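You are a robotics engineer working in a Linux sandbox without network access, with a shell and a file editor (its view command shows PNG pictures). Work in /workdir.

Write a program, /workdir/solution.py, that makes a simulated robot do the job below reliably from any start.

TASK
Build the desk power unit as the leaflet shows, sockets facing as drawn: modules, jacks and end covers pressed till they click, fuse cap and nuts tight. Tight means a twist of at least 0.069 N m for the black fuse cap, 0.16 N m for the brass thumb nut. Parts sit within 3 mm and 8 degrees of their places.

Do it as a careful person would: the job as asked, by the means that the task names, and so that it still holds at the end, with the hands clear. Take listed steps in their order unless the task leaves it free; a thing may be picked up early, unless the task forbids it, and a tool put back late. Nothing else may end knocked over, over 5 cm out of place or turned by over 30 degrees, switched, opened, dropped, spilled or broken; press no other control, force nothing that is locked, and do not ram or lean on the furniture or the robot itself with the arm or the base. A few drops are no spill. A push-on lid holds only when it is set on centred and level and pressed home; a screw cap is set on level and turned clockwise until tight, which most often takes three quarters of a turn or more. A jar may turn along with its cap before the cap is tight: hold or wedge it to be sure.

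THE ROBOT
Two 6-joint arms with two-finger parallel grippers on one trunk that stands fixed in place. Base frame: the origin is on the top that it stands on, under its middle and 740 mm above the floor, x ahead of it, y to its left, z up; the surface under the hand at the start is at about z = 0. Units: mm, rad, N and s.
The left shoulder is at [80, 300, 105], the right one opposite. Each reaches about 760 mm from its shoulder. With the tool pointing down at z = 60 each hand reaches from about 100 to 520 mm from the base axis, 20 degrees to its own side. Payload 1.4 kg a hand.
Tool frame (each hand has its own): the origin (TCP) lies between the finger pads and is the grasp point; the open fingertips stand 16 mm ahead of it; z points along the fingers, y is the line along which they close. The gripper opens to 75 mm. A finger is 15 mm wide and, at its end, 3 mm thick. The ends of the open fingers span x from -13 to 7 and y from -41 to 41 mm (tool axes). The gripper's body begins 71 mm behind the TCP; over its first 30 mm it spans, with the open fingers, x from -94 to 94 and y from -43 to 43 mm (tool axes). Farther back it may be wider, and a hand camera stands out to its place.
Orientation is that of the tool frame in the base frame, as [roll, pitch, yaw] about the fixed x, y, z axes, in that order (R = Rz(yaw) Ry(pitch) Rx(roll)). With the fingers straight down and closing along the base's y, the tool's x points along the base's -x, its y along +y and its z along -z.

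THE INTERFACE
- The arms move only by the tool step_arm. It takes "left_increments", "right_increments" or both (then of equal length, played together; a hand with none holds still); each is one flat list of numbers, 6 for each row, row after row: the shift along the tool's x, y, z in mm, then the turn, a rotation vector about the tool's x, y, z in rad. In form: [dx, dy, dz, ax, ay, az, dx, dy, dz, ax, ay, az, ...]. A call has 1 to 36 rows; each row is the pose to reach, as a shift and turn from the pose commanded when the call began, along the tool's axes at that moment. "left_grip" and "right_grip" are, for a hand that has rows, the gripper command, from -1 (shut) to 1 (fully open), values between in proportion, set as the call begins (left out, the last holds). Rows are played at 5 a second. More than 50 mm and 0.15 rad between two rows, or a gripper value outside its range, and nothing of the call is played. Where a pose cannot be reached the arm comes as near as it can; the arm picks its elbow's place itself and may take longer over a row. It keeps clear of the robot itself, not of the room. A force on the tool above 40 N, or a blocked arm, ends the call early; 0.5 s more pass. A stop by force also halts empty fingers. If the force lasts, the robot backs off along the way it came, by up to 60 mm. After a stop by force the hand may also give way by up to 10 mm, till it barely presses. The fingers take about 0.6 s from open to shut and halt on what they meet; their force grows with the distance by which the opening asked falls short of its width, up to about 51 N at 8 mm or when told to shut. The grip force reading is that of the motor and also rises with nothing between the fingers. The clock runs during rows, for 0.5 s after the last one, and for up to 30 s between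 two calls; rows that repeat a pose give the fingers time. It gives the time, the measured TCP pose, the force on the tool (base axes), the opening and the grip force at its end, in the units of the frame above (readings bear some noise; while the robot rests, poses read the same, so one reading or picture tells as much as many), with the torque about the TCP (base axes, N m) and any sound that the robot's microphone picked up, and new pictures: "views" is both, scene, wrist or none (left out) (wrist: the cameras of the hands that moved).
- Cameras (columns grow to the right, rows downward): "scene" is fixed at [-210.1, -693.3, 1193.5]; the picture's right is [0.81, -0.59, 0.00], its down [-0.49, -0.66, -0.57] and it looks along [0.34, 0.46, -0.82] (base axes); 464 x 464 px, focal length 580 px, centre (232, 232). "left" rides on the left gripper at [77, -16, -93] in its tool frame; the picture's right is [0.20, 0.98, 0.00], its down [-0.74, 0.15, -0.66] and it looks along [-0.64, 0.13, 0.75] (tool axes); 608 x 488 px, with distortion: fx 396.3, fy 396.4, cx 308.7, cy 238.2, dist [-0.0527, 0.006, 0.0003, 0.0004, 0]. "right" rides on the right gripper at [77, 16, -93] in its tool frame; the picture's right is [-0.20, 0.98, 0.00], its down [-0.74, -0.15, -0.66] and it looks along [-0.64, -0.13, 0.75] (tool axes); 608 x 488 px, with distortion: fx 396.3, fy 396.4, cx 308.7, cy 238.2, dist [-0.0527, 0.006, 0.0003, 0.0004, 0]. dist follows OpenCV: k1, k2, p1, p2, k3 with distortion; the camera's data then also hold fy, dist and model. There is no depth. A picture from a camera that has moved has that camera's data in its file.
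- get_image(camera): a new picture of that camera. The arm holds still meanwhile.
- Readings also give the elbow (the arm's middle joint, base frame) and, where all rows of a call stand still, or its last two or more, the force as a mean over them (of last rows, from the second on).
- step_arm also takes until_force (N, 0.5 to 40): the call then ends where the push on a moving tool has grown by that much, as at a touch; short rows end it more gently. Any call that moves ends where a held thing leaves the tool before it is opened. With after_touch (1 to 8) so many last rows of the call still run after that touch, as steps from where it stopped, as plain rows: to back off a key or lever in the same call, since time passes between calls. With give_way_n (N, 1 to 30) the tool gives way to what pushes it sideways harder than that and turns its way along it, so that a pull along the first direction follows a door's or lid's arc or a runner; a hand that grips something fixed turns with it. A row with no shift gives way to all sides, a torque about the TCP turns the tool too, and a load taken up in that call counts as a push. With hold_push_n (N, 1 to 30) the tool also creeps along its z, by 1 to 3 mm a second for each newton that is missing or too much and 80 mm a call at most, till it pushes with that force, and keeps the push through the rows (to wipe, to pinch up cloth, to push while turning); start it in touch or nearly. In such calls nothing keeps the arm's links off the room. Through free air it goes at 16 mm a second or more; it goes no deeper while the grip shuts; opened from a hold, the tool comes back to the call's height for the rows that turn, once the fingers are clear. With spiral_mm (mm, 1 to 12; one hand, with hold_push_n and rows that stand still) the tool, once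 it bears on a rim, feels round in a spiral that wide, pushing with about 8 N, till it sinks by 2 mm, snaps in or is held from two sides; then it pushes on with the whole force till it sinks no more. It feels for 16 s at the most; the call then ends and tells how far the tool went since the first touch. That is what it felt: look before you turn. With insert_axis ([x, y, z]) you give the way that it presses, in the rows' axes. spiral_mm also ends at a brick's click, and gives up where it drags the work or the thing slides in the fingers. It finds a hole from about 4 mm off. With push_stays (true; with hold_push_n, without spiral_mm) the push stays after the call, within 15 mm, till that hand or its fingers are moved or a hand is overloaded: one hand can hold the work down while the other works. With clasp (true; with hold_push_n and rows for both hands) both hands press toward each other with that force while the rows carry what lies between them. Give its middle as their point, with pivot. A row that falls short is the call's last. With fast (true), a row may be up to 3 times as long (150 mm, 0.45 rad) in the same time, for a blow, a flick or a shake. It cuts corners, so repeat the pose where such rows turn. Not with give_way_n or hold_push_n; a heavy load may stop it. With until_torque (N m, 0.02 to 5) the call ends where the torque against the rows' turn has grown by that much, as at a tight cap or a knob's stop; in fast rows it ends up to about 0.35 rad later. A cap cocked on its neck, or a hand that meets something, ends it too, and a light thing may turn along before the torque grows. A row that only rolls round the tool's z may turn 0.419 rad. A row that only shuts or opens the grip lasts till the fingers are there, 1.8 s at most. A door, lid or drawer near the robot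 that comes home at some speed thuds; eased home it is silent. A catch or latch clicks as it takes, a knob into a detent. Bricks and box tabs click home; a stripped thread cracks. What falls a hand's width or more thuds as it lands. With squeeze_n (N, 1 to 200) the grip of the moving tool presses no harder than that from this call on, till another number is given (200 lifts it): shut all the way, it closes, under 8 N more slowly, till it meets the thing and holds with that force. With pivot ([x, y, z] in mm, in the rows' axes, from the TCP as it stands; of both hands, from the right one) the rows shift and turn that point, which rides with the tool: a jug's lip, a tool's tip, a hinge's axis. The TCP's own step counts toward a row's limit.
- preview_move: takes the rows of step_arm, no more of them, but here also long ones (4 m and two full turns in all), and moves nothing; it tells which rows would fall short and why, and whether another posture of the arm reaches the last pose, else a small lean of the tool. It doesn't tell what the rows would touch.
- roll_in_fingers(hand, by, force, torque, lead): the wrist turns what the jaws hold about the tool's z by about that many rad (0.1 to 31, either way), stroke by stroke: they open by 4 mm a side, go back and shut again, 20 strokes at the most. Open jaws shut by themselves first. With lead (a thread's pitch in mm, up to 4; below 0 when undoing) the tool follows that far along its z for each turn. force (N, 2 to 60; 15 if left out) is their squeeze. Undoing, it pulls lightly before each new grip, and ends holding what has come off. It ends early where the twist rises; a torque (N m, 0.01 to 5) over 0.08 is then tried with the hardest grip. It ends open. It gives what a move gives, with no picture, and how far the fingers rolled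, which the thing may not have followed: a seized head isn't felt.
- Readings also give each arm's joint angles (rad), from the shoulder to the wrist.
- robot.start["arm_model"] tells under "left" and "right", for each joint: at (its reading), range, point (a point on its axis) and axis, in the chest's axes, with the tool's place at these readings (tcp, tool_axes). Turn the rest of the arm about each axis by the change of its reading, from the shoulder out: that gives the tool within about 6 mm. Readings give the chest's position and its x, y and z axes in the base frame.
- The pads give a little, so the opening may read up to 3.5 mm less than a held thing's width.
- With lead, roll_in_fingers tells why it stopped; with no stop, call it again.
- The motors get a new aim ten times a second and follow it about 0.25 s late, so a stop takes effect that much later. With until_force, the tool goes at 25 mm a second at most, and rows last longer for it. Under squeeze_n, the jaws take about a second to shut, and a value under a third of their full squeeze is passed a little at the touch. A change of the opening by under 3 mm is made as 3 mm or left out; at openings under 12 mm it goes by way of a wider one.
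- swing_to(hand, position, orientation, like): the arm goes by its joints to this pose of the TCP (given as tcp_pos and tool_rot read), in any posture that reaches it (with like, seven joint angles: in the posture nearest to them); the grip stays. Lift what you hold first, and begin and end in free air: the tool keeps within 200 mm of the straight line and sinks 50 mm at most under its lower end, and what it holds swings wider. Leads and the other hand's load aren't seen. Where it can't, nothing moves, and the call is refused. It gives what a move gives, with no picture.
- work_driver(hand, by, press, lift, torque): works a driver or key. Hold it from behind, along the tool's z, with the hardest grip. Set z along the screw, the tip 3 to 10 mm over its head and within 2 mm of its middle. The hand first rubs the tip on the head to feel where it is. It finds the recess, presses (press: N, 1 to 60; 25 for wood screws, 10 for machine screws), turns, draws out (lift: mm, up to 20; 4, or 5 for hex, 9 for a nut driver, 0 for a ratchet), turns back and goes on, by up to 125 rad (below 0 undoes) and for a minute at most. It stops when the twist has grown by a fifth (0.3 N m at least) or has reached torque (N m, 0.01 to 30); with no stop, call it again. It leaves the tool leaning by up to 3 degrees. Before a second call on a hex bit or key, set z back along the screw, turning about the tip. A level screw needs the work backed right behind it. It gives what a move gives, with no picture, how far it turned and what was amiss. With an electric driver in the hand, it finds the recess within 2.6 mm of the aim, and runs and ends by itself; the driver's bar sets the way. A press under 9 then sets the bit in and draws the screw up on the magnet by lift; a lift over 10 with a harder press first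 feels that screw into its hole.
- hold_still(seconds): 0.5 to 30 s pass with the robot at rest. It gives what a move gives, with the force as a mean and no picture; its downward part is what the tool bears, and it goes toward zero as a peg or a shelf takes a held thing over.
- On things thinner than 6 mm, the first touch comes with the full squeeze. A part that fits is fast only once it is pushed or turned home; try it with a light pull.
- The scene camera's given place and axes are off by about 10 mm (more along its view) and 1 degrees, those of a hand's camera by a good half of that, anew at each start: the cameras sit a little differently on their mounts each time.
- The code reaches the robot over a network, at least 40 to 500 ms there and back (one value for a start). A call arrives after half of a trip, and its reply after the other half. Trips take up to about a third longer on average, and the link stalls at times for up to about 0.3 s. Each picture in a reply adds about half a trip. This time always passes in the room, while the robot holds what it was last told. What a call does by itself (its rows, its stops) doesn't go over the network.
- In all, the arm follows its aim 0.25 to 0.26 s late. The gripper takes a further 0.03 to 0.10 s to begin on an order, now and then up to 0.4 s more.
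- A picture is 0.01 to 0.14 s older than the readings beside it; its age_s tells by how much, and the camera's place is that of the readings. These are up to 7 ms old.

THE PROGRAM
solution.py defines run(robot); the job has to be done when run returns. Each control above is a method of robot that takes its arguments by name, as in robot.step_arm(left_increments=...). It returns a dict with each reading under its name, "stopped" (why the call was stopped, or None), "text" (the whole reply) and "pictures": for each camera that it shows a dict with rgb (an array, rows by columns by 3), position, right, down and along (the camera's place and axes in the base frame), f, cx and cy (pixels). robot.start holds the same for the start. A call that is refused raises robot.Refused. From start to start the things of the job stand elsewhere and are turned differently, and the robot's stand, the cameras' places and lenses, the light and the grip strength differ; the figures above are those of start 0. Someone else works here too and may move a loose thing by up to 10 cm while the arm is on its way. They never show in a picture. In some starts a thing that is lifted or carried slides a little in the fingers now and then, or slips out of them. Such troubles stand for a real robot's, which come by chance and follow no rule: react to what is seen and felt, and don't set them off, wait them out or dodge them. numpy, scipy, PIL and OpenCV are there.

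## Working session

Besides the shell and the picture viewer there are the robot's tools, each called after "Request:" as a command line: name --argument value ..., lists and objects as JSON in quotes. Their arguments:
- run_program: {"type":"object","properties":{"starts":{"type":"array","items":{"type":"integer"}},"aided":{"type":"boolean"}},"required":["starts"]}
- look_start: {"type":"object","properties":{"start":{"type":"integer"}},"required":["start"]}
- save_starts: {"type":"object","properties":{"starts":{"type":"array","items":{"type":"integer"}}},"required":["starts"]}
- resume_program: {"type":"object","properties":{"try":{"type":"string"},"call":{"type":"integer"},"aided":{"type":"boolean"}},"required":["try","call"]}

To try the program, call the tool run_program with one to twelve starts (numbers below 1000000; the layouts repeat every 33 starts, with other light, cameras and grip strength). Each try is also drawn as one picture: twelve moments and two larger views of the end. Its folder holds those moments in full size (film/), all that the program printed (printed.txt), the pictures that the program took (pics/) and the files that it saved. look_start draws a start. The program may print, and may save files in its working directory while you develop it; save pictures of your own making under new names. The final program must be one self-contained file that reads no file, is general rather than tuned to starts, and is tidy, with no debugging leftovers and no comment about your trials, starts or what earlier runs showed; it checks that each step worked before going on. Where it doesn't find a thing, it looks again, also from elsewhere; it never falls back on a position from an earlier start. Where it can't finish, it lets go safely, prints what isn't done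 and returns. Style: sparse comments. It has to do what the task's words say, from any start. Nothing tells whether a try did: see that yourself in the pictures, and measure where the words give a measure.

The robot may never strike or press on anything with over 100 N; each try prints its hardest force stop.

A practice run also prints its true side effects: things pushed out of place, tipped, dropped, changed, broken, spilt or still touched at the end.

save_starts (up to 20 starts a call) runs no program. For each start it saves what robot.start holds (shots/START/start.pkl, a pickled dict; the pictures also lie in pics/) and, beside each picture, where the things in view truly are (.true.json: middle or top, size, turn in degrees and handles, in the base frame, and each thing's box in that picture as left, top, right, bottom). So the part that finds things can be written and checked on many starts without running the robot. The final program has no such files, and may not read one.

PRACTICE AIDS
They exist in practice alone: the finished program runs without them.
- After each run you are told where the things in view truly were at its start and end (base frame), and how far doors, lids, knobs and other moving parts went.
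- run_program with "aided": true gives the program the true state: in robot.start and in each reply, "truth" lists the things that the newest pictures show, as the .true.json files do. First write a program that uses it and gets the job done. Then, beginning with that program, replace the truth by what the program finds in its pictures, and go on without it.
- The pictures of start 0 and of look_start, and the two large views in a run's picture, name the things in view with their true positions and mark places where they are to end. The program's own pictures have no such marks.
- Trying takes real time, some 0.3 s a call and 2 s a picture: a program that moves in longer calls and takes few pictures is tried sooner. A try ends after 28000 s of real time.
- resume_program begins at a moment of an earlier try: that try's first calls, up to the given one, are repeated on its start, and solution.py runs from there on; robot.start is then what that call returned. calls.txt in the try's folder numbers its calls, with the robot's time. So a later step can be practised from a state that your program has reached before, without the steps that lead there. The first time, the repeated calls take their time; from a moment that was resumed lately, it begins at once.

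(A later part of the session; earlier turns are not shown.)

```bash
cd /workdir && cat src/dev.py && sed -n 1,151p src/55_find.py && tar czf bak/src_ctx6.tgz src tmp/*.py
```

```text
# ================= development harness
import pickle, time, os, sys, traceback, glob, resource
cv2.setNumThreads(1)
np.set_printoptions(precision=2, suppress=True, linewidth=200)
_G = globals()
def _named():
    d = {}
    for n, v in list(_G.items()):
        if isinstance(v, type) and v.__module__ == Kind.__module__: d['c' + n] = v
    ks = LOOSE + [HOUSING, FRAME, STAND, FUSE]
    for k in ks: d['k' + k.name] = k; d['s' + k.name] = k.shape
    for s in BOTH: d[f'kf{s}'] = FINGERS[s]; d[f'sf{s}'] = FINGERS[s].shape
    for i, s in enumerate([PALM, HAND] + LINKS): d[f'sx{i}'] = s
    d["cc"] = Builder
    return d
def save_state(obj, path):
    ids = {id(v): n for n, v in _named().items()}
    class P(pickle.Pickler):
        def persistent_id(self, o): return 'robot' if isinstance(o, (Tap, Replay)) else ids.get(id(o))
    import gzip
    with gzip.open(path, 'wb', 1) as f: P(f).dump(obj)
def load_state(path, robot=None):
    d = _named(); d['robot'] = robot
    class U(pickle.Unpickler):
        def persistent_load(self, n): return d[n]
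    import gzip
    b = U(gzip.open(path, 'rb')).load()
    b.__class__ = Builder
    for o, d in [(b, dict(origin=None, used=[], block_tries=3, width=0, lost=False)), (b.rig, dict(clicks=0)), (b.world, dict(unit_fit=1))] + [(a, dict(bumps=[], command=a.read, hand=SPHERES * (1, -np.sign(BASES[a.side][1]), 1, 1, -np.sign(BASES[a.side][1])))) for a in b.rig.arms] + [(x, dict(certainty=0, score=0)) for x in b.world.bodies]:
        for k, v in d.items(): o.__dict__.setdefault(k, v)
    if not hasattr(b.world, 'far'): b.world.chart([])
    return b
def pack(r):
    r = dict(r); r['pictures'] = {k: dict(p, rgb=cv2.imencode('.png', np.uint8(p['rgb']))[1]) for k, p in r.get('pictures', {}).items()}
    return r
def unpack(r):
    r = dict(r); r['pictures'] = {k: dict(p, rgb=cv2.imdecode(p['rgb'], 1)) for k, p in r['pictures'].items()}
    return r
def read_log(folder):
    L = []
    with open(folder + '/log.pkl', 'rb') as f:
        try:
            while True: L.append(pickle.load(f))
        except EOFError: return L
USUAL = ('time_s', 'left_', 'right_', 'left joints', 'right joints', 'chest ', 'picture', 'stops so far', 'truth', 'hardest press')
class Tap:
    def __init__(s, robot, n=0):
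        s.robot, s.start, s.n, s.Refused = robot, robot.start, n, robot.Refused
        s.f = open('log.pkl', 'wb'); pickle.dump((n, 'start', {}, pack(s.start)), s.f)
    def __getattr__(s, name):
        def call(**kw):
            try: r = getattr(s.robot, name)(**kw)
            except s.Refused as e:
                print('REFUSED', name, e); raise
            s.n += 1; pickle.dump((s.n, name, kw, pack(r)), s.f); s.f.flush()
            odd = [l for l in r['text'].split('\n') if not l.startswith(USUAL) and l.strip()]
            if odd: print(f'   [{s.n}]', ' | '.join(odd)[:400])
            return r
        return call
class Replay:
    class Refused(Exception): pass
    class End(BaseException): pass
    def __init__(s, folder, n=None, last=1e9):
        s.L = {e[0]: e for e in read_log(folder)}; s.n = min(s.L) if n is None else n; s.start = unpack(s.L[s.n][3]); s.last = last
    def __getattr__(s, name):
        def call(**kw):
            s.n += 1
            if s.n not in s.L or s.n > s.last: raise s.End()
            return unpack(s.L[s.n][3])
        return call
def draw(view, traces, k=1, text=''):
    im = (255 * np.clip(view.rgb[..., ::-1] / 230, 0, 1) ** .7).astype(np.uint8)
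    im = cv2.resize(im, None, fx=k, fy=k, interpolation=cv2.INTER_CUBIC)
    for t in traces:
        px = view.project(apply(t.body.pose, t.points)); tr = t.match(.9)[1] if hasattr(t, 'found') else np.ones(len(px))
        for p, w in zip(px, tr): cv2.circle(im, tuple(int(v) for v in ((p + .5) * k - .5) * 16), 14, (0, 255, 0) if w > .5 else (0, 0, 255), -1, cv2.LINE_AA, 4)
    im = im[::-1, ::-1].copy(); cv2.putText(im, text, (4, 16), 0, .5, (0, 255, 255), 1)
    return im
def tw(M): return to_twist(M) * [1, 1, 1, 57.3, 57.3, 57.3]
def checkpoint(b, tag=''):
    if isinstance(b.rig.robot, Tap):
        save_state(b, f'ck_{b.rig.robot.n}.pkl')
    print(f'== checkpoint {b.rig.robot.n} {tag} t={b.rig.reply["time_s"]} cpu={time.process_time():.0f} mem={resource.getrusage(0).ru_maxrss // 1024}')
def resume(robot):
    """the state saved at the moment that robot.start shows"""
    best = None
    for f in sorted(glob.glob(open('/workdir/tmp/resume.txt').read().strip())):
        b = load_state(f); r = b.rig.reply
        d = sum(np.abs(np.array(r[k]) - robot.start[k]).sum() for k in ('left_tcp_pos', 'right_tcp_pos', 'time_s'))
        if best is None or d < best[0]: best = d, f, b
    d, f, b = best
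    print('resume', f, round(d, 1))
    b.rig.robot = Tap(robot, int(f.split('_')[-1][:-4])); b.rig.reply = robot.start
    for a in b.rig.arms:
        if not hasattr(a, 'command'): a.command = a.read
    return b
def _wrap(cls, name, after):
    f = getattr(cls, name)
    def g(self, *a, **k):
        pre = after(self, *a, **k); next(pre)
        r = f(self, *a, **k)
        try: pre.send(r)
        except StopIteration: pass
        return r
    setattr(cls, name, g)
def _n(arm): return arm.rig.robot.n
def snap(view, bodies, tag):
    if not isinstance(view.arm.rig.robot, Tap) and not os.environ.get('SNAP'): return
    hand = view.hand; view.hand = [h for h in hand if not any(h[0] is b.shape for b in bodies)]
    T = [t for t in (Trace(view, b, bodies) for b in in_sight(view, bodies, 400)) if len(t.edge) > 3]
    for t in T: t.search(3)
    view.hand = hand
    cv2.imwrite(os.environ.get('SNAP', '') + f'v{_n(view.arm):03d}.jpg', draw(view, T, text=f'{_n(view.arm)} {tag}'), [1, 88])
def _look(self, arm):
    yield_ = yield
    print(f'  {_n(arm)} look {arm.side[0]} slack', (arm.slack * [1, 1, 1, 57, 57, 57]).round(1), f'unit {self.world.unit_fit:.2f}', tw(self.world.built[0].pose)[[0, 1, 5]].round(1))
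    snap(yield_, self.world.bodies + [arm.held] * bool(arm.held), 'look')
def _load(self, arm, view):
    h = arm.hold; yield
    c = shift(*arm.held.shape.centre); d = tw(arm.hold @ inv(h)); d[:3] = (arm.hold @ c - h @ c)[:3, 3]
    print(f'  {_n(arm)} load gap {arm.gap - self.width:.1f} sup {arm.held.score:.2f} moved', d)
    if sys._getframe(2).f_code.co_name != 'look': snap(view, self.world.bodies + [arm.held], 'load')
def _glide(self, arm, *tools, **k):
    yield
    r = self.rig.reply
    print(f'  {_n(arm)} glide', arm.tool[:3, 3].round(1), 'miss', (arm.tool - tools[-1])[:3, 3].round(1), tw(arm.tool @ inv(tools[-1]))[3:].round(1), 'F', r[arm.side + '_wrist_force'])
def _wait(self, arm, *a, **k):
    t = arm.tool; yield
    r = self.rig.reply
    print(f'  {_n(arm)} wait', a, k, 'moved', (arm.tool - t)[:3, 3].round(1), 'gap', arm.gap, r[arm.side + '_gripper_force'], 'F', r[arm.side + '_wrist_force'])
def _inspect(self, body, view):
    p = body.pose; r = yield
    print(f'  {_n(view.arm)} inspect {body.kind.name}', r, tw(inv(p) @ body.pose), self.world.loose[-1].kind.name, round(self.world.loose[-1].score, 2))
def _first(self, shunned):
    r = yield; t = self.body.pose @ r[1]
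    print(f' take {self.body.kind.name} at', self.body.centre.round(), f'up {self.body.pose[2, 2]:.1f} {r[0].side} tilt {np.arcsin(t[2, 0]) / DEG:.0f} w {r[2]:.0f} cost {self.cost:.1f} via', [self.places[p][:2, 3].round().tolist() for p in self.chain])
def _put(self, arm, tipped, place):
    print(' put', place[:3, 3].round(), f'up {place[2, 2]:.1f} tipped {apart(tipped, place, 573) / 10:.0f} tilt {np.arcsin((tipped @ inv(arm.hold))[2, 0]) / DEG:.0f}'); yield
def _height(self, arm, body, step):
    r = yield
    print(f'  {_n(arm)} HEIGHT {body.kind.name}', np.round(r, 1), 'sup', round(body.score, 2), 'slack', (arm.slack * [1, 1, 1, 57, 57, 57]).round(1), f'unit {self.world.unit_fit:.2f}', tw(self.world.built[0].pose)[[0, 1, 5]].round(1))
    v = self.picture(arm); snap(v, self.world.bodies, 'height')
def _sight(self, arm, step):
    r = yield; d = inv(self.seat(step)) @ arm.tool @ arm.hold
    print(f'  {_n(arm)} sight', d[:3, 3].round(1), 'tilt', (d[:2, 2] / DEG).round(1))
def _twist(self, arm, tools, torque):
    q = arm.joints[5]; r = yield
    print(f'  {_n(arm)} twist arc {4 * len(tools)} tq {torque:.2f} turned {(arm.joints[5] - q) / DEG:.0f}', r, 'M', arm.reading('moment'), 'F', arm.reading('wrist_force'), 'lag', tw(inv(arm.command) @ arm.read).round(1))
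def _revise(self, views, kinds):
    old = list(self.loose); yield
    ch = [f'{s}{b.kind.name}{b.centre.round()}' for s, A, B in (('-', old, self.loose), ('+', self.loose, old)) for b in A if b not in B]
    if ch: print(f'  {_n(views[-1].arm)} REVISE', *ch)
def _travel(self, arm, tool, *a, **k):
    yield
    print(f'  {_n(arm)} travel {arm.side[0]}', arm.tool[:3, 3].round(), 'miss', (arm.tool - tool)[:3, 3].round(1))
def summary(b):
    w = b.world
    print('short', [(k.name, w.short_of(k)) for k in LOOSE + [FRAME, HOUSING] if w.short_of(k)])
def go(b, last=20):
    """the job from where the state stands"""
    try:
        for i in range(max(len(b.world.built) - 1, 0), last):
            print(f'#### STEP {i} {STEPS[i].kind.name}')
            b.install(STEPS[i]); checkpoint(b, f'step {i}')
            if os.path.exists('/workdir/tmp/stop'): break
    except Failed as e:
        print('GIVING UP', e)
    finally:
        b.withdraw()
        print('END built', len(b.world.built) - 1, f't={b.rig.reply["time_s"]}')
if not os.environ.get('QUIET'):
    for _c, _nn, _f in ((Handler, 'look', _look), (Handler, 'see_load', _load), (Handler, 'glide', _glide), (Mover, 'wait', _wait), (Handler, 'inspect', _inspect),
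                    (Route, 'first_grasp', _first), (Builder, 'sight', _sight), (Builder, 'twist', _twist), (World, 'revise', _revise), (Mover, 'travel', _travel), (Handler, 'put', _put), (Builder, 'height', _height)): _wrap(_c, _nn, _f)
    del _c
class Log:
    def __enter__(s): s.out = sys.stdout; sys.stdout = open('trace.txt', 'w', buffering=1)
    def __exit__(s, *e):
        if e[0]: traceback.print_exc(file=sys.stdout); print(repr(e[1]), file=s.out)
        sys.stdout = s.out; return True
# ---------------------------------------------------------------- finding things

CELL, CORNER, CELLS = 2., np.array([-260., -900.]), (560, 900)
ON_TOP = np.array([1., 1, 0, 0, 0, 0.03])


def cells(points):
    return (points[..., :2] - CORNER) / CELL


def fill(image, points, value):
    cv2.fillConvexPoly(image, cv2.convexHull(np.int32(points[:, 1::-1] * 16 + 0.5)), value, shift=4)


def overhead(view, labels, z):
    """The labels of a view laid onto the map at a height."""
    K = np.array([[view.focal[0], 0, view.middle[0]], [0, view.focal[1], view.middle[1]], [0, 0, 1]])
    H = K @ inv(view.pose)[:3] @ np.array([[0, CELL, CORNER[0]], [CELL, 0, CORNER[1]], [0, 0, z], [0, 0, 1]])
    steep = view.rays(grid(*[np.arange(4, n, 8) for n in view.size]))[..., 2].T < -0.45
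    labels = labels * cv2.resize(np.uint8(steep), labels.shape[::-1])
    return cv2.warpPerspective(labels, H, CELLS[::-1], flags=cv2.INTER_NEAREST | cv2.WARP_INVERSE_MAP)


def unexplained(view, bodies, margin=2):
    return view.labels * ~(view.cover([(b.shape, b.pose) for b in bodies], margin) & (view.labels > SHADE))


def find_long(kind, views, bodies):
    """Slides and turns the footprint of the housing or the frame over what the views show."""
    maps = np.array([overhead(view, unexplained(view, bodies), 8) for view in views])
    field = np.float32(((maps > SHADE).sum(0) - np.isin(maps, (BARE, SHADE)).sum(0)) / ((maps > HIDDEN).sum(0) + 0.3))
    field = cv2.resize(field, None, fx=0.5, fy=0.5, interpolation=cv2.INTER_AREA)
    found = []
    for yaw in np.arange(-180, 0, 1.5) * DEG:
        inside = np.zeros((131, 131), np.uint8)
        for solid in kind.shape.solids:
            fill(inside, apply(turn(z=yaw), solid) / (2 * CELL) + 65, 1)
        ring = cv2.dilate(inside, disc(3)) - cv2.dilate(inside, disc(1))
        _, score, _, at = cv2.minMaxLoc(cv2.filter2D(field, -1, np.float32(inside / inside.sum() - ring / ring.sum())))
        found.append((score, shift(*CORNER + (np.array(at[::-1]) * 2 + 0.5) * CELL) @ turn(z=yaw)))
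    score, at = max(found, key=lambda pair: pair[0])
    return Body(kind, at) if score > 0.7 else None


def agreement(view, body, scene):
    """By how many pixels the colours go better with the body than without it, and how many it shows."""
    outline = view.project(apply(body.pose, body.shape.points))
    low, high = np.clip(outline.min(0), 0, view.size), np.clip(outline.max(0), 0, view.size)
    step = max(np.sqrt(np.prod(high - low) / 900), 1)
    pixels = grid(np.arange(low[0], high[0], step), np.arange(low[1], high[1], step)).reshape(-1, 2)
    _, _, paint, owner = view.cast(pixels, [body] + [b for b in scene if b is not body])
    labels = view.label_at(pixels)
    own = (owner == 0) & (MISFIT[0, labels] + MISFIT[paint, labels] > 0)
    return np.array([(MISFIT[0, labels] - MISFIT[paint, labels])[own].sum(), own.sum()]) * step ** 2


def near(bodies, spot, reach):
    return [b for b in bodies if norm(b.centre - spot) < b.shape.radius + reach]


def compare(guesses, views, scene, reaches=(6, 3)):
    """Fits rival guesses at one thing. Returns those that hold, each after its score."""
    rows = []
    for body in guesses:
        body.loosen(4 * ON_TOP)
        traces = fit([(view, body) for view in views], scene, reaches)
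        rows.append([sum(t.support() * t.weight.sum() for t in traces), sum(t.weight.sum() for t in traces),
                     *sum(agreement(view, body, scene) for view in views)])
    found, sought, gain, area = np.array(rows).T + 1e-6
    scores = (found - 0.55 * sought) / sought.max() + gain / area.max() - [0.15 * (b.pose[2, 2] < -0.9) for b in guesses]
    shiny = np.array([body.kind is FUSE for body in guesses])
    good = (found > (0.55 + 0.1 * shiny) * sought) & (shiny | (gain > 0.5 * area) & (area > 40))
    return [(scores[i], guesses[i]) for i in np.flatnonzero(good)]


def orient_cover(view, body, scene):
    """Turns an end cover end for end if its dark slot shows on the other face than believed."""
    for z, sign in (0, 1), (body.shape.high[2], -1):
        points = apply(body.pose, grid((-6.3, -1.5, 1.5, 6.3), np.linspace(-14, 14, 9), [z])[:, :, 0])
        pixels = view.project(points)
        distance = view.cast(pixels.reshape(-1, 2), [body] + scene)[0].reshape(4, -1)
        shown = ((np.abs(distance - norm(points - view.eye)) < 0.5) & view.shows(pixels)).all(0)
        width = abs(np.linalg.det([unit(pixels[0, -1] - pixels[0, 0]), pixels[3, 4] - pixels[0, 4]]))
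        if shown.sum() > 2 and width > 6:
            levels = view.sample(pixels)[:, shown].mean((1, 2))
            body.certainty += sign * width ** 2 * np.sign(0.7 * levels[[0, 3]].min() - levels[1:3].mean())
    if body.certainty < 0:
        body.place(body.pose @ shift(z=body.shape.high[2]) @ turn(y=np.pi))
    body.certainty = min(abs(body.certainty), 400)


def likely(blob, kinds):
    guesses = sorted((guess for kind in kinds for guess in blob.guesses(kind)), key=lambda pair: pair[0])
    return [body for misfit, body in guesses[:20] if misfit < min(1.5 * guesses[0][0] + 0.8, 6)]


def surplus(guess, bodies):
    """What speaks against a guess because all of its kind are known already."""
    return 0.2 * (sum(body.kind is guess.kind for body in bodies) >= guess.kind.count)


def discover(fresh, views, bodies, kinds, allowed, most=3):
    """New bodies for the blobs that the known ones leave unexplained in the fresh views, each judged in `most` views."""
    new, tried = [], []
    for by_colour, alone in (False, 0.85), (True, 0.6), (True, 0.25):
        found = [b for view in fresh for b in blobs(view, unexplained(view, bodies + new), by_colour)]
        for blob in sorted((b for b in found if b.alone > alone and allowed(b.spot)), key=lambda b: -b.merit):
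            spot, scene = blob.spot, near(bodies + new, blob.spot, 120)
            if np.mean(blob.view.cast(blob.pixels, scene)[3] >= 0) > 0.3 or sum(norm(t - spot) < 25 for t in tried) > 2:
                continue
            labels = {v: v.label_at(v.project(spot)) for v in views if v is not blob.view and norm(v.eye - spot) < 700}
            others = sorted((v for v in labels if labels[v] > SHADE), key=lambda v: norm(v.eye - spot))
            guesses = likely(blob, kinds) if list(labels.values()).count(BARE) <= len(others) + 1 else []
            if guesses:
                tried.append(spot)
                rivals = compare(guesses, [blob.view] + others[:most - 1], scene)
                for score, body in sorted(rivals, key=lambda pair: surplus(pair[1], bodies + new) - pair[0]):
                    if not any(overlap(body, other) for other in scene):
                        body.merit, body.score = blob.merit, score
                        new.append(body)
                        break
    return new


def overlap(body, other):
    inner = body.shape.centre + np.array([0, 0.4, 0.75])[:, None, None] * (body.shape.points - body.shape.centre)
    depth = apply(inv(other.pose) @ body.pose, inner.reshape(-1, 3)) @ other.shape.normals.T - other.shape.offsets
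    return bool((np.maximum.reduceat(depth, other.shape.starts, 1) < 0).any())


def support(traces):
    return sum(t.support() * t.weight.sum() for t in traces) / (sum(t.weight.sum() for t in traces) + 1e-6)


def in_sight(view, bodies, reach):
    return [b for b in near(bodies, view.eye, reach) if view.shows(view.project(apply(b.pose, b.shape.points))).any()]


def calibrate(views, bodies, reaches):
    """Fits the arms' errors and all bodies to all views at once."""
    for view in views:
        view.arm.slack = np.zeros(6)
        view.arm.anchor(view, SLACK, learn=True)
    for body in bodies:
        body.loosen(8 * ON_TOP)
    traces = fit([(view, body) for view in views for body in in_sight(view, bodies, 560)], bodies, reaches)
    for node in views + bodies:
        node.place(node.pose)
    return traces
```

```bash
cd /workdir && grep -h HEIGHT runs/01[4-9]*/trace.txt runs/02*/trace.txt | sed 's/slack.*unit/unit/' | awk '{k=$3" "$4; if($3=="fuse" && $4!="cap" && $4!="module")k="fuse"; for(i=1;i<=NF;i++){if($i=="sup")s=$(i+1); if($i=="unit")u=$(i+1)}; a[k]=a[k]" "s; b[k]=b[k]" "u} END{for(k in a) print k":"a[k]}' | cut -c1-260; grep -h -E "unit [0-9]" runs/01[6-9]*/trace.txt runs/02*/trace.txt | sed 's/.*unit \([0-9.]*\).*/\1/' | sort -n | uniq -c | head -30 | tr '\n' ' '; sed -n 1,60p src/30_vision.py | grep -n "def \|class "; grep -n "def \|^class " src/10_geom.py src/20_shapes.py src/30_vision.py | cut -c1-120
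```

```text
orange jack: 0.94 0.97
blue jack: 0.93 0.97
green jack: 0.97 0.98
data module: 0.97 0.96 0.96 0.95
fuse module: 0.97 0.97 0.97 0.98 0.97 0.99 0.98 0.97
fascia frame: 0.84 0.87
purple jack: 0.93 0.95
number module: 0.97 0.99
thumb nut: 0.9 0.93 0.93 0.94 0.91 0.92 0.92 0.92 0.92 0.93 0.93 0.93 0.9 0.91 0.89 0.92 0.93 0.94 0.89 0.92 0.93 0.93 0.93 0.93 0.89 0.91 0.91 0.92 0.91 0.91 0.89 0.19 0.21 0.22
red socket: 0.95 0.97 0.94 0.98 0.93 0.92 0.94 0.91
white socket: 0.92 0.98 0.93 0.98 0.9 0.98 0.95 0.96 0.98 0.92 0.98 0.92 0.95 0.97 0.92 0.98 0.9 0.97 0.97 0.97 0.89 0.97 0.95 0.96 0.98 0.88 0.97
fuse cap: 0.9 0.92 0.92 0.93 0.92 0.9 0.91 0.92 0.93 0.92
charger module: 0.91 0.86 0.9 0.91 0.89 0.92
switch module: 0.88 0.87 0.96 0.88 0.87 0.83 0.84 0.87 0.87
fuse: 0.92
    138 0.00       1 0.12       1 0.33       1 0.35       1 0.38       1 0.39       1 0.41       2 0.44       2 0.45       1 0.46       1 0.48       1 0.50       2 0.51       2 0.52       1 0.54       1 0.55       4 0.56       1 0.57       2 0.59       1 0.60       1 0.61       1 0.63       1 0.65       2 0.68       2 0.70       1 0.71       1 0.72       1 0.73       1 0.76       1 0.77 6:class Unknown:
9:    def __init__(self, size):
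13:class Node:
16:    def __init__(self, at):
19:    def place(self, at):
22:    def free(self, play, unknown=None):
26:    def update(self):
31:class Body(Node):
32:    def __init__(self, kind, at):
38:    def centre(self):
41:    def loosen(self, spread, axes=None):
48:class View(Node):
51:    def __init__(self, picture, at):
src/10_geom.py:22:class Failed(Exception):
src/10_geom.py:28:def rot(vector):
src/10_geom.py:32:def rotvec(R):
src/10_geom.py:36:def pose(R=None, p=(0, 0, 0)):
src/10_geom.py:44:def shift(x=0., y=0., z=0.):
src/10_geom.py:48:def turn(x=0., y=0., z=0.):
src/10_geom.py:52:def about(point, M):
src/10_geom.py:56:def inv(M):
src/10_geom.py:60:def apply(M, points):
src/10_geom.py:64:def from_twist(t):
src/10_geom.py:68:def to_twist(M):
src/10_geom.py:72:def adjoint(M):
src/10_geom.py:79:def norm(v):
src/10_geom.py:83:def unit(v):
src/10_geom.py:87:def outside(beyond):
src/10_geom.py:92:def between(A, B, share):
src/10_geom.py:96:def apart(A, B, lever=30.):
src/10_geom.py:100:def nearest(poses, M):
src/10_geom.py:104:def disc(radius):
src/10_geom.py:108:def grid(*axes):
src/10_geom.py:120:def links(side, q):
src/10_geom.py:128:def forward(side, q):
src/10_geom.py:142:def inverse(side, M):
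src/20_shapes.py:11:def square(hx, hy, z, x=0., y=0.):
src/20_shapes.py:15:def circle(r, z, x=0., y=0., n=12):
src/20_shapes.py:21:def box(colour, hx, hy, z0, z1, x=0., y=0., chamfer=0.):
src/20_shapes.py:26:def turned(colour, profile, x=0.):
src/20_shapes.py:30:def facing(polygon):
src/20_shapes.py:34:class Shape:
src/20_shapes.py:37:    def __init__(self, solids, marks=()):
src/20_shapes.py:66:    def cast(self, eye, rays):
src/30_vision.py:6:class Unknown:
src/30_vision.py:9:    def __init__(self, size):
src/30_vision.py:13:class Node:
src/30_vision.py:16:    def __init__(self, at):
src/30_vision.py:19:    def place(self, at):
src/30_vision.py:22:    def free(self, play, unknown=None):
src/30_vision.py:26:    def update(self):
src/30_vision.py:31:class Body(Node):
src/30_vision.py:32:    def __init__(self, kind, at):
src/30_vision.py:38:    def centre(self):
src/30_vision.py:41:    def loosen(self, spread, axes=None):
src/30_vision.py:48:class View(Node):
src/30_vision.py:51:    def __init__(self, picture, at):
src/30_vision.py:65:    def eye(self):
src/30_vision.py:68:    def project(self, points):
src/30_vision.py:72:    def rays(self, pixels):
src/30_vision.py:76:    def on_level(self, pixels, z):
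src/30_vision.py:80:    def shows(self, pixels, border=3):
src/30_vision.py:83:    def sample(self, pixels):
src/30_vision.py:88:    def label_at(self, pixels, labels=None):
src/30_vision.py:92:    def cover(self, things, margin):
src/30_vision.py:106:    def cast(self, pixels, bodies):
src/30_vision.py:124:class Trace:
src/30_vision.py:127:    def __init__(self, view, body, scene, spacing=5., most=500):
src/30_vision.py:150:    def keep(self, chosen):
src/30_vision.py:154:    def drop_hidden(self, scene):
src/30_vision.py:170:    def response(self, pixels, reach):
src/30_vision.py:180:    def search(self, reach):
src/30_vision.py:190:    def match(self, blur):
src/30_vision.py:198:    def equations(self, blur):
src/30_vision.py:208:    def support(self):
src/30_vision.py:213:def refine(traces, blurs):
src/30_vision.py:238:def fit(pairs, scene, reaches=(8, 3)):
```

```bash
cd /workdir && cat tmp/sub.py && sed -n 6,47p src/30_vision.py && sed -n 213,249p src/30_vision.py && grep -E "unit 0\.[0-6]" runs/01[6-9]*/trace.txt runs/02*/trace.txt | grep -v "unit 0.00" | sed 's/slack.*unit/unit/; s/runs.//; s/.trace.txt//' | cut -c1-70 | paste - - | head -20
```

```text
def sub(f,a,b,n=1):
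    import glob
    f=glob.glob(f'/workdir/src/{f}*.py')[0]
    s=open(f).read(); assert s.count(a)>=1,(f,a); open(f,'w').write(s.replace(a,b) if n==0 else s.replace(a,b,n))
def cut(f,a,b,new):
    import glob
    f=glob.glob(f'/workdir/src/{f}*.py')[0]
    s=open(f).read(); i=s.index(a); j=s.index(b,i+1) if b else len(s); open(f,'w').write(s[:i]+new+s[j:])
class Unknown:
    """Numbers that a fit finds, each expected near zero with unit spread."""

    def __init__(self, size):
        self.value = np.zeros(size)


class Node:
    """A pose that a fit may change: its home, moved by a matrix times each of its unknowns."""

    def __init__(self, at):
        self.place(at)

    def place(self, at):
        self.home, self.pose, self.terms = at, at, []

    def free(self, play, unknown=None):
        self.terms.append((unknown or Unknown(play.shape[1]), play))
        self.update()

    def update(self):
        if self.terms:
            self.pose = self.home @ from_twist(sum(play @ unknown.value for unknown, play in self.terms))


class Body(Node):
    def __init__(self, kind, at):
        super().__init__(at)
        self.kind, self.shape = kind, kind.shape
        self.merit = self.score = self.certainty = 0.

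    @property
    def centre(self):
        return apply(self.pose, self.shape.centre)

    def loosen(self, spread, axes=None):
        """Frees the body about its centre, along the base's axes or the given ones."""
        self.place(self.pose)
        spread = np.array(spread, float)
        self.free((adjoint(inv(self.pose) @ pose(axes, self.centre)) * spread)[:, spread > 0])


def refine(traces, blurs):
    """Moves the views and bodies of the traces till the edges agree."""
    nodes = list(dict.fromkeys(n for t in traces for n in (t.view, t.body)))
    unknowns = list(dict.fromkeys(u for n in nodes for u, _ in n.terms))
    if not unknowns:
        return
    ends = np.cumsum([len(u.value) for u in unknowns])
    slots = {u: np.arange(end - len(u.value), end) for u, end in zip(unknowns, ends)}
    for blur in blurs:
        H, g = np.eye(ends[-1]), np.concatenate([u.value for u in unknowns])
        for t in traces:
            if t.view.terms or t.body.terms:
                h, b = t.equations(blur)
                carry = adjoint(inv(t.view.pose) @ t.body.pose)
                J = np.hstack([-play for _, play in t.view.terms] + [carry @ play for _, play in t.body.terms])
                slot = np.concatenate([slots[u] for u, _ in t.view.terms + t.body.terms])
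                np.add.at(H, np.ix_(slot, slot), J.T @ h @ J)
                np.add.at(g, slot, J.T @ b)
        step = -np.linalg.solve(H, g)
        for u in unknowns:
            u.value = u.value + step[slots[u]]
        for n in nodes:
            n.update()


def fit(pairs, scene, reaches=(8, 3)):
    """Fits pairs of a view and a body, seeking edges ever nearer. Returns the last traces."""
    traces = []
    for reach in reaches:
        traces = [t for t in (Trace(view, body, scene) for view, body in pairs) if len(t.edge) > 5]
        for t in traces:
            t.search(reach)
        if traces:
            refine(traces, np.geomspace(reach / 2, max(reach / 7, 0.7), 6))
    return traces


016_start11:  78 look l unit 0.61 [286.1 148.6 -89.9]	016_start11:  214 look l unit 0.68 [285.1 148.2 -89.9]
016_start17:  233 look r unit 0.45 [282.5  -1.1 -89.4]	016_start17:  249 look r unit 0.50 [282.6  -1.3 -89.8]
016_start17:  253 look r unit 0.56 [282.3  -0.2 -89.6]	016_start17:  258 look r unit 0.54 [282.8  -1.3 -90. ]
016_start17:  259 look r unit 0.52 [282.8  -1.3 -90. ]	016_start17:  260 look r unit 0.44 [282.6  -1.7 -89.9]
016_start17:  269 look l unit 0.59 [282.8   0.9 -89.7]	016_start17:  279 look r unit 0.35 [283.5   0.9 -89.6]
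016_start17:  280 look r unit 0.33 [283.7   1.4 -89.6]	016_start17:  285 look r unit 0.56 [283.    0.5 -89.9]
016_start17:  287 look r unit 0.48 [282.7   0.3 -90. ]	016_start17:  291 look r unit 0.51 [282.1   0.1 -89.8]
016_start17:  296 look l unit 0.59 [282.5  -0.2 -90.1]	016_start17:  300 look l unit 0.57 [283.3  -0.7 -90.1]
016_start17:  301 look l unit 0.38 [283.9  -0.1 -89.9]	016_start17:  309 look l unit 0.56 [283.5   0.4 -89.8]
016_start17:  314 look l unit 0.60 [283.3   0.1 -89.9]	016_start17:  315 look l unit 0.52 [282.7  -0.  -89.9]
016_start17:  331 look r unit 0.39 [283.1   1.2 -90.1]	016_start17:  344 look r unit 0.68 [281.3   0.1 -89.2]
016_start17:  350 look r unit 0.41 [281.4  -0.1 -89. ]	016_start17:  358 look r unit 0.55 [283.1  -0.1 -89.7]
016_start17:  370 look l unit 0.56 [282.6   2.9 -89.7]	016_start17:  374 look l unit 0.65 [282.7   1.4 -89.8]
016_start5:  209 look l unit 0.51 [282.9 -88.9 -90. ]	018_start11:  365 look r unit 0.63 [284.7 147.5 -89.9]
021_start11:  680 HEIGHT thumb nut 0.4 sup 0.89 unit 0.12 [280.7 149. 	021_start11:  681 HEIGHT thumb nut 8.8 sup 0.19 unit 0.44 [281.2 149.5
021_start11:  686 HEIGHT thumb nut 8.4 sup 0.21 unit 0.45 [281.4 149.9	021_start11:  691 HEIGHT thumb nut 8.3 sup 0.22 unit 0.46 [282.  150.1
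```

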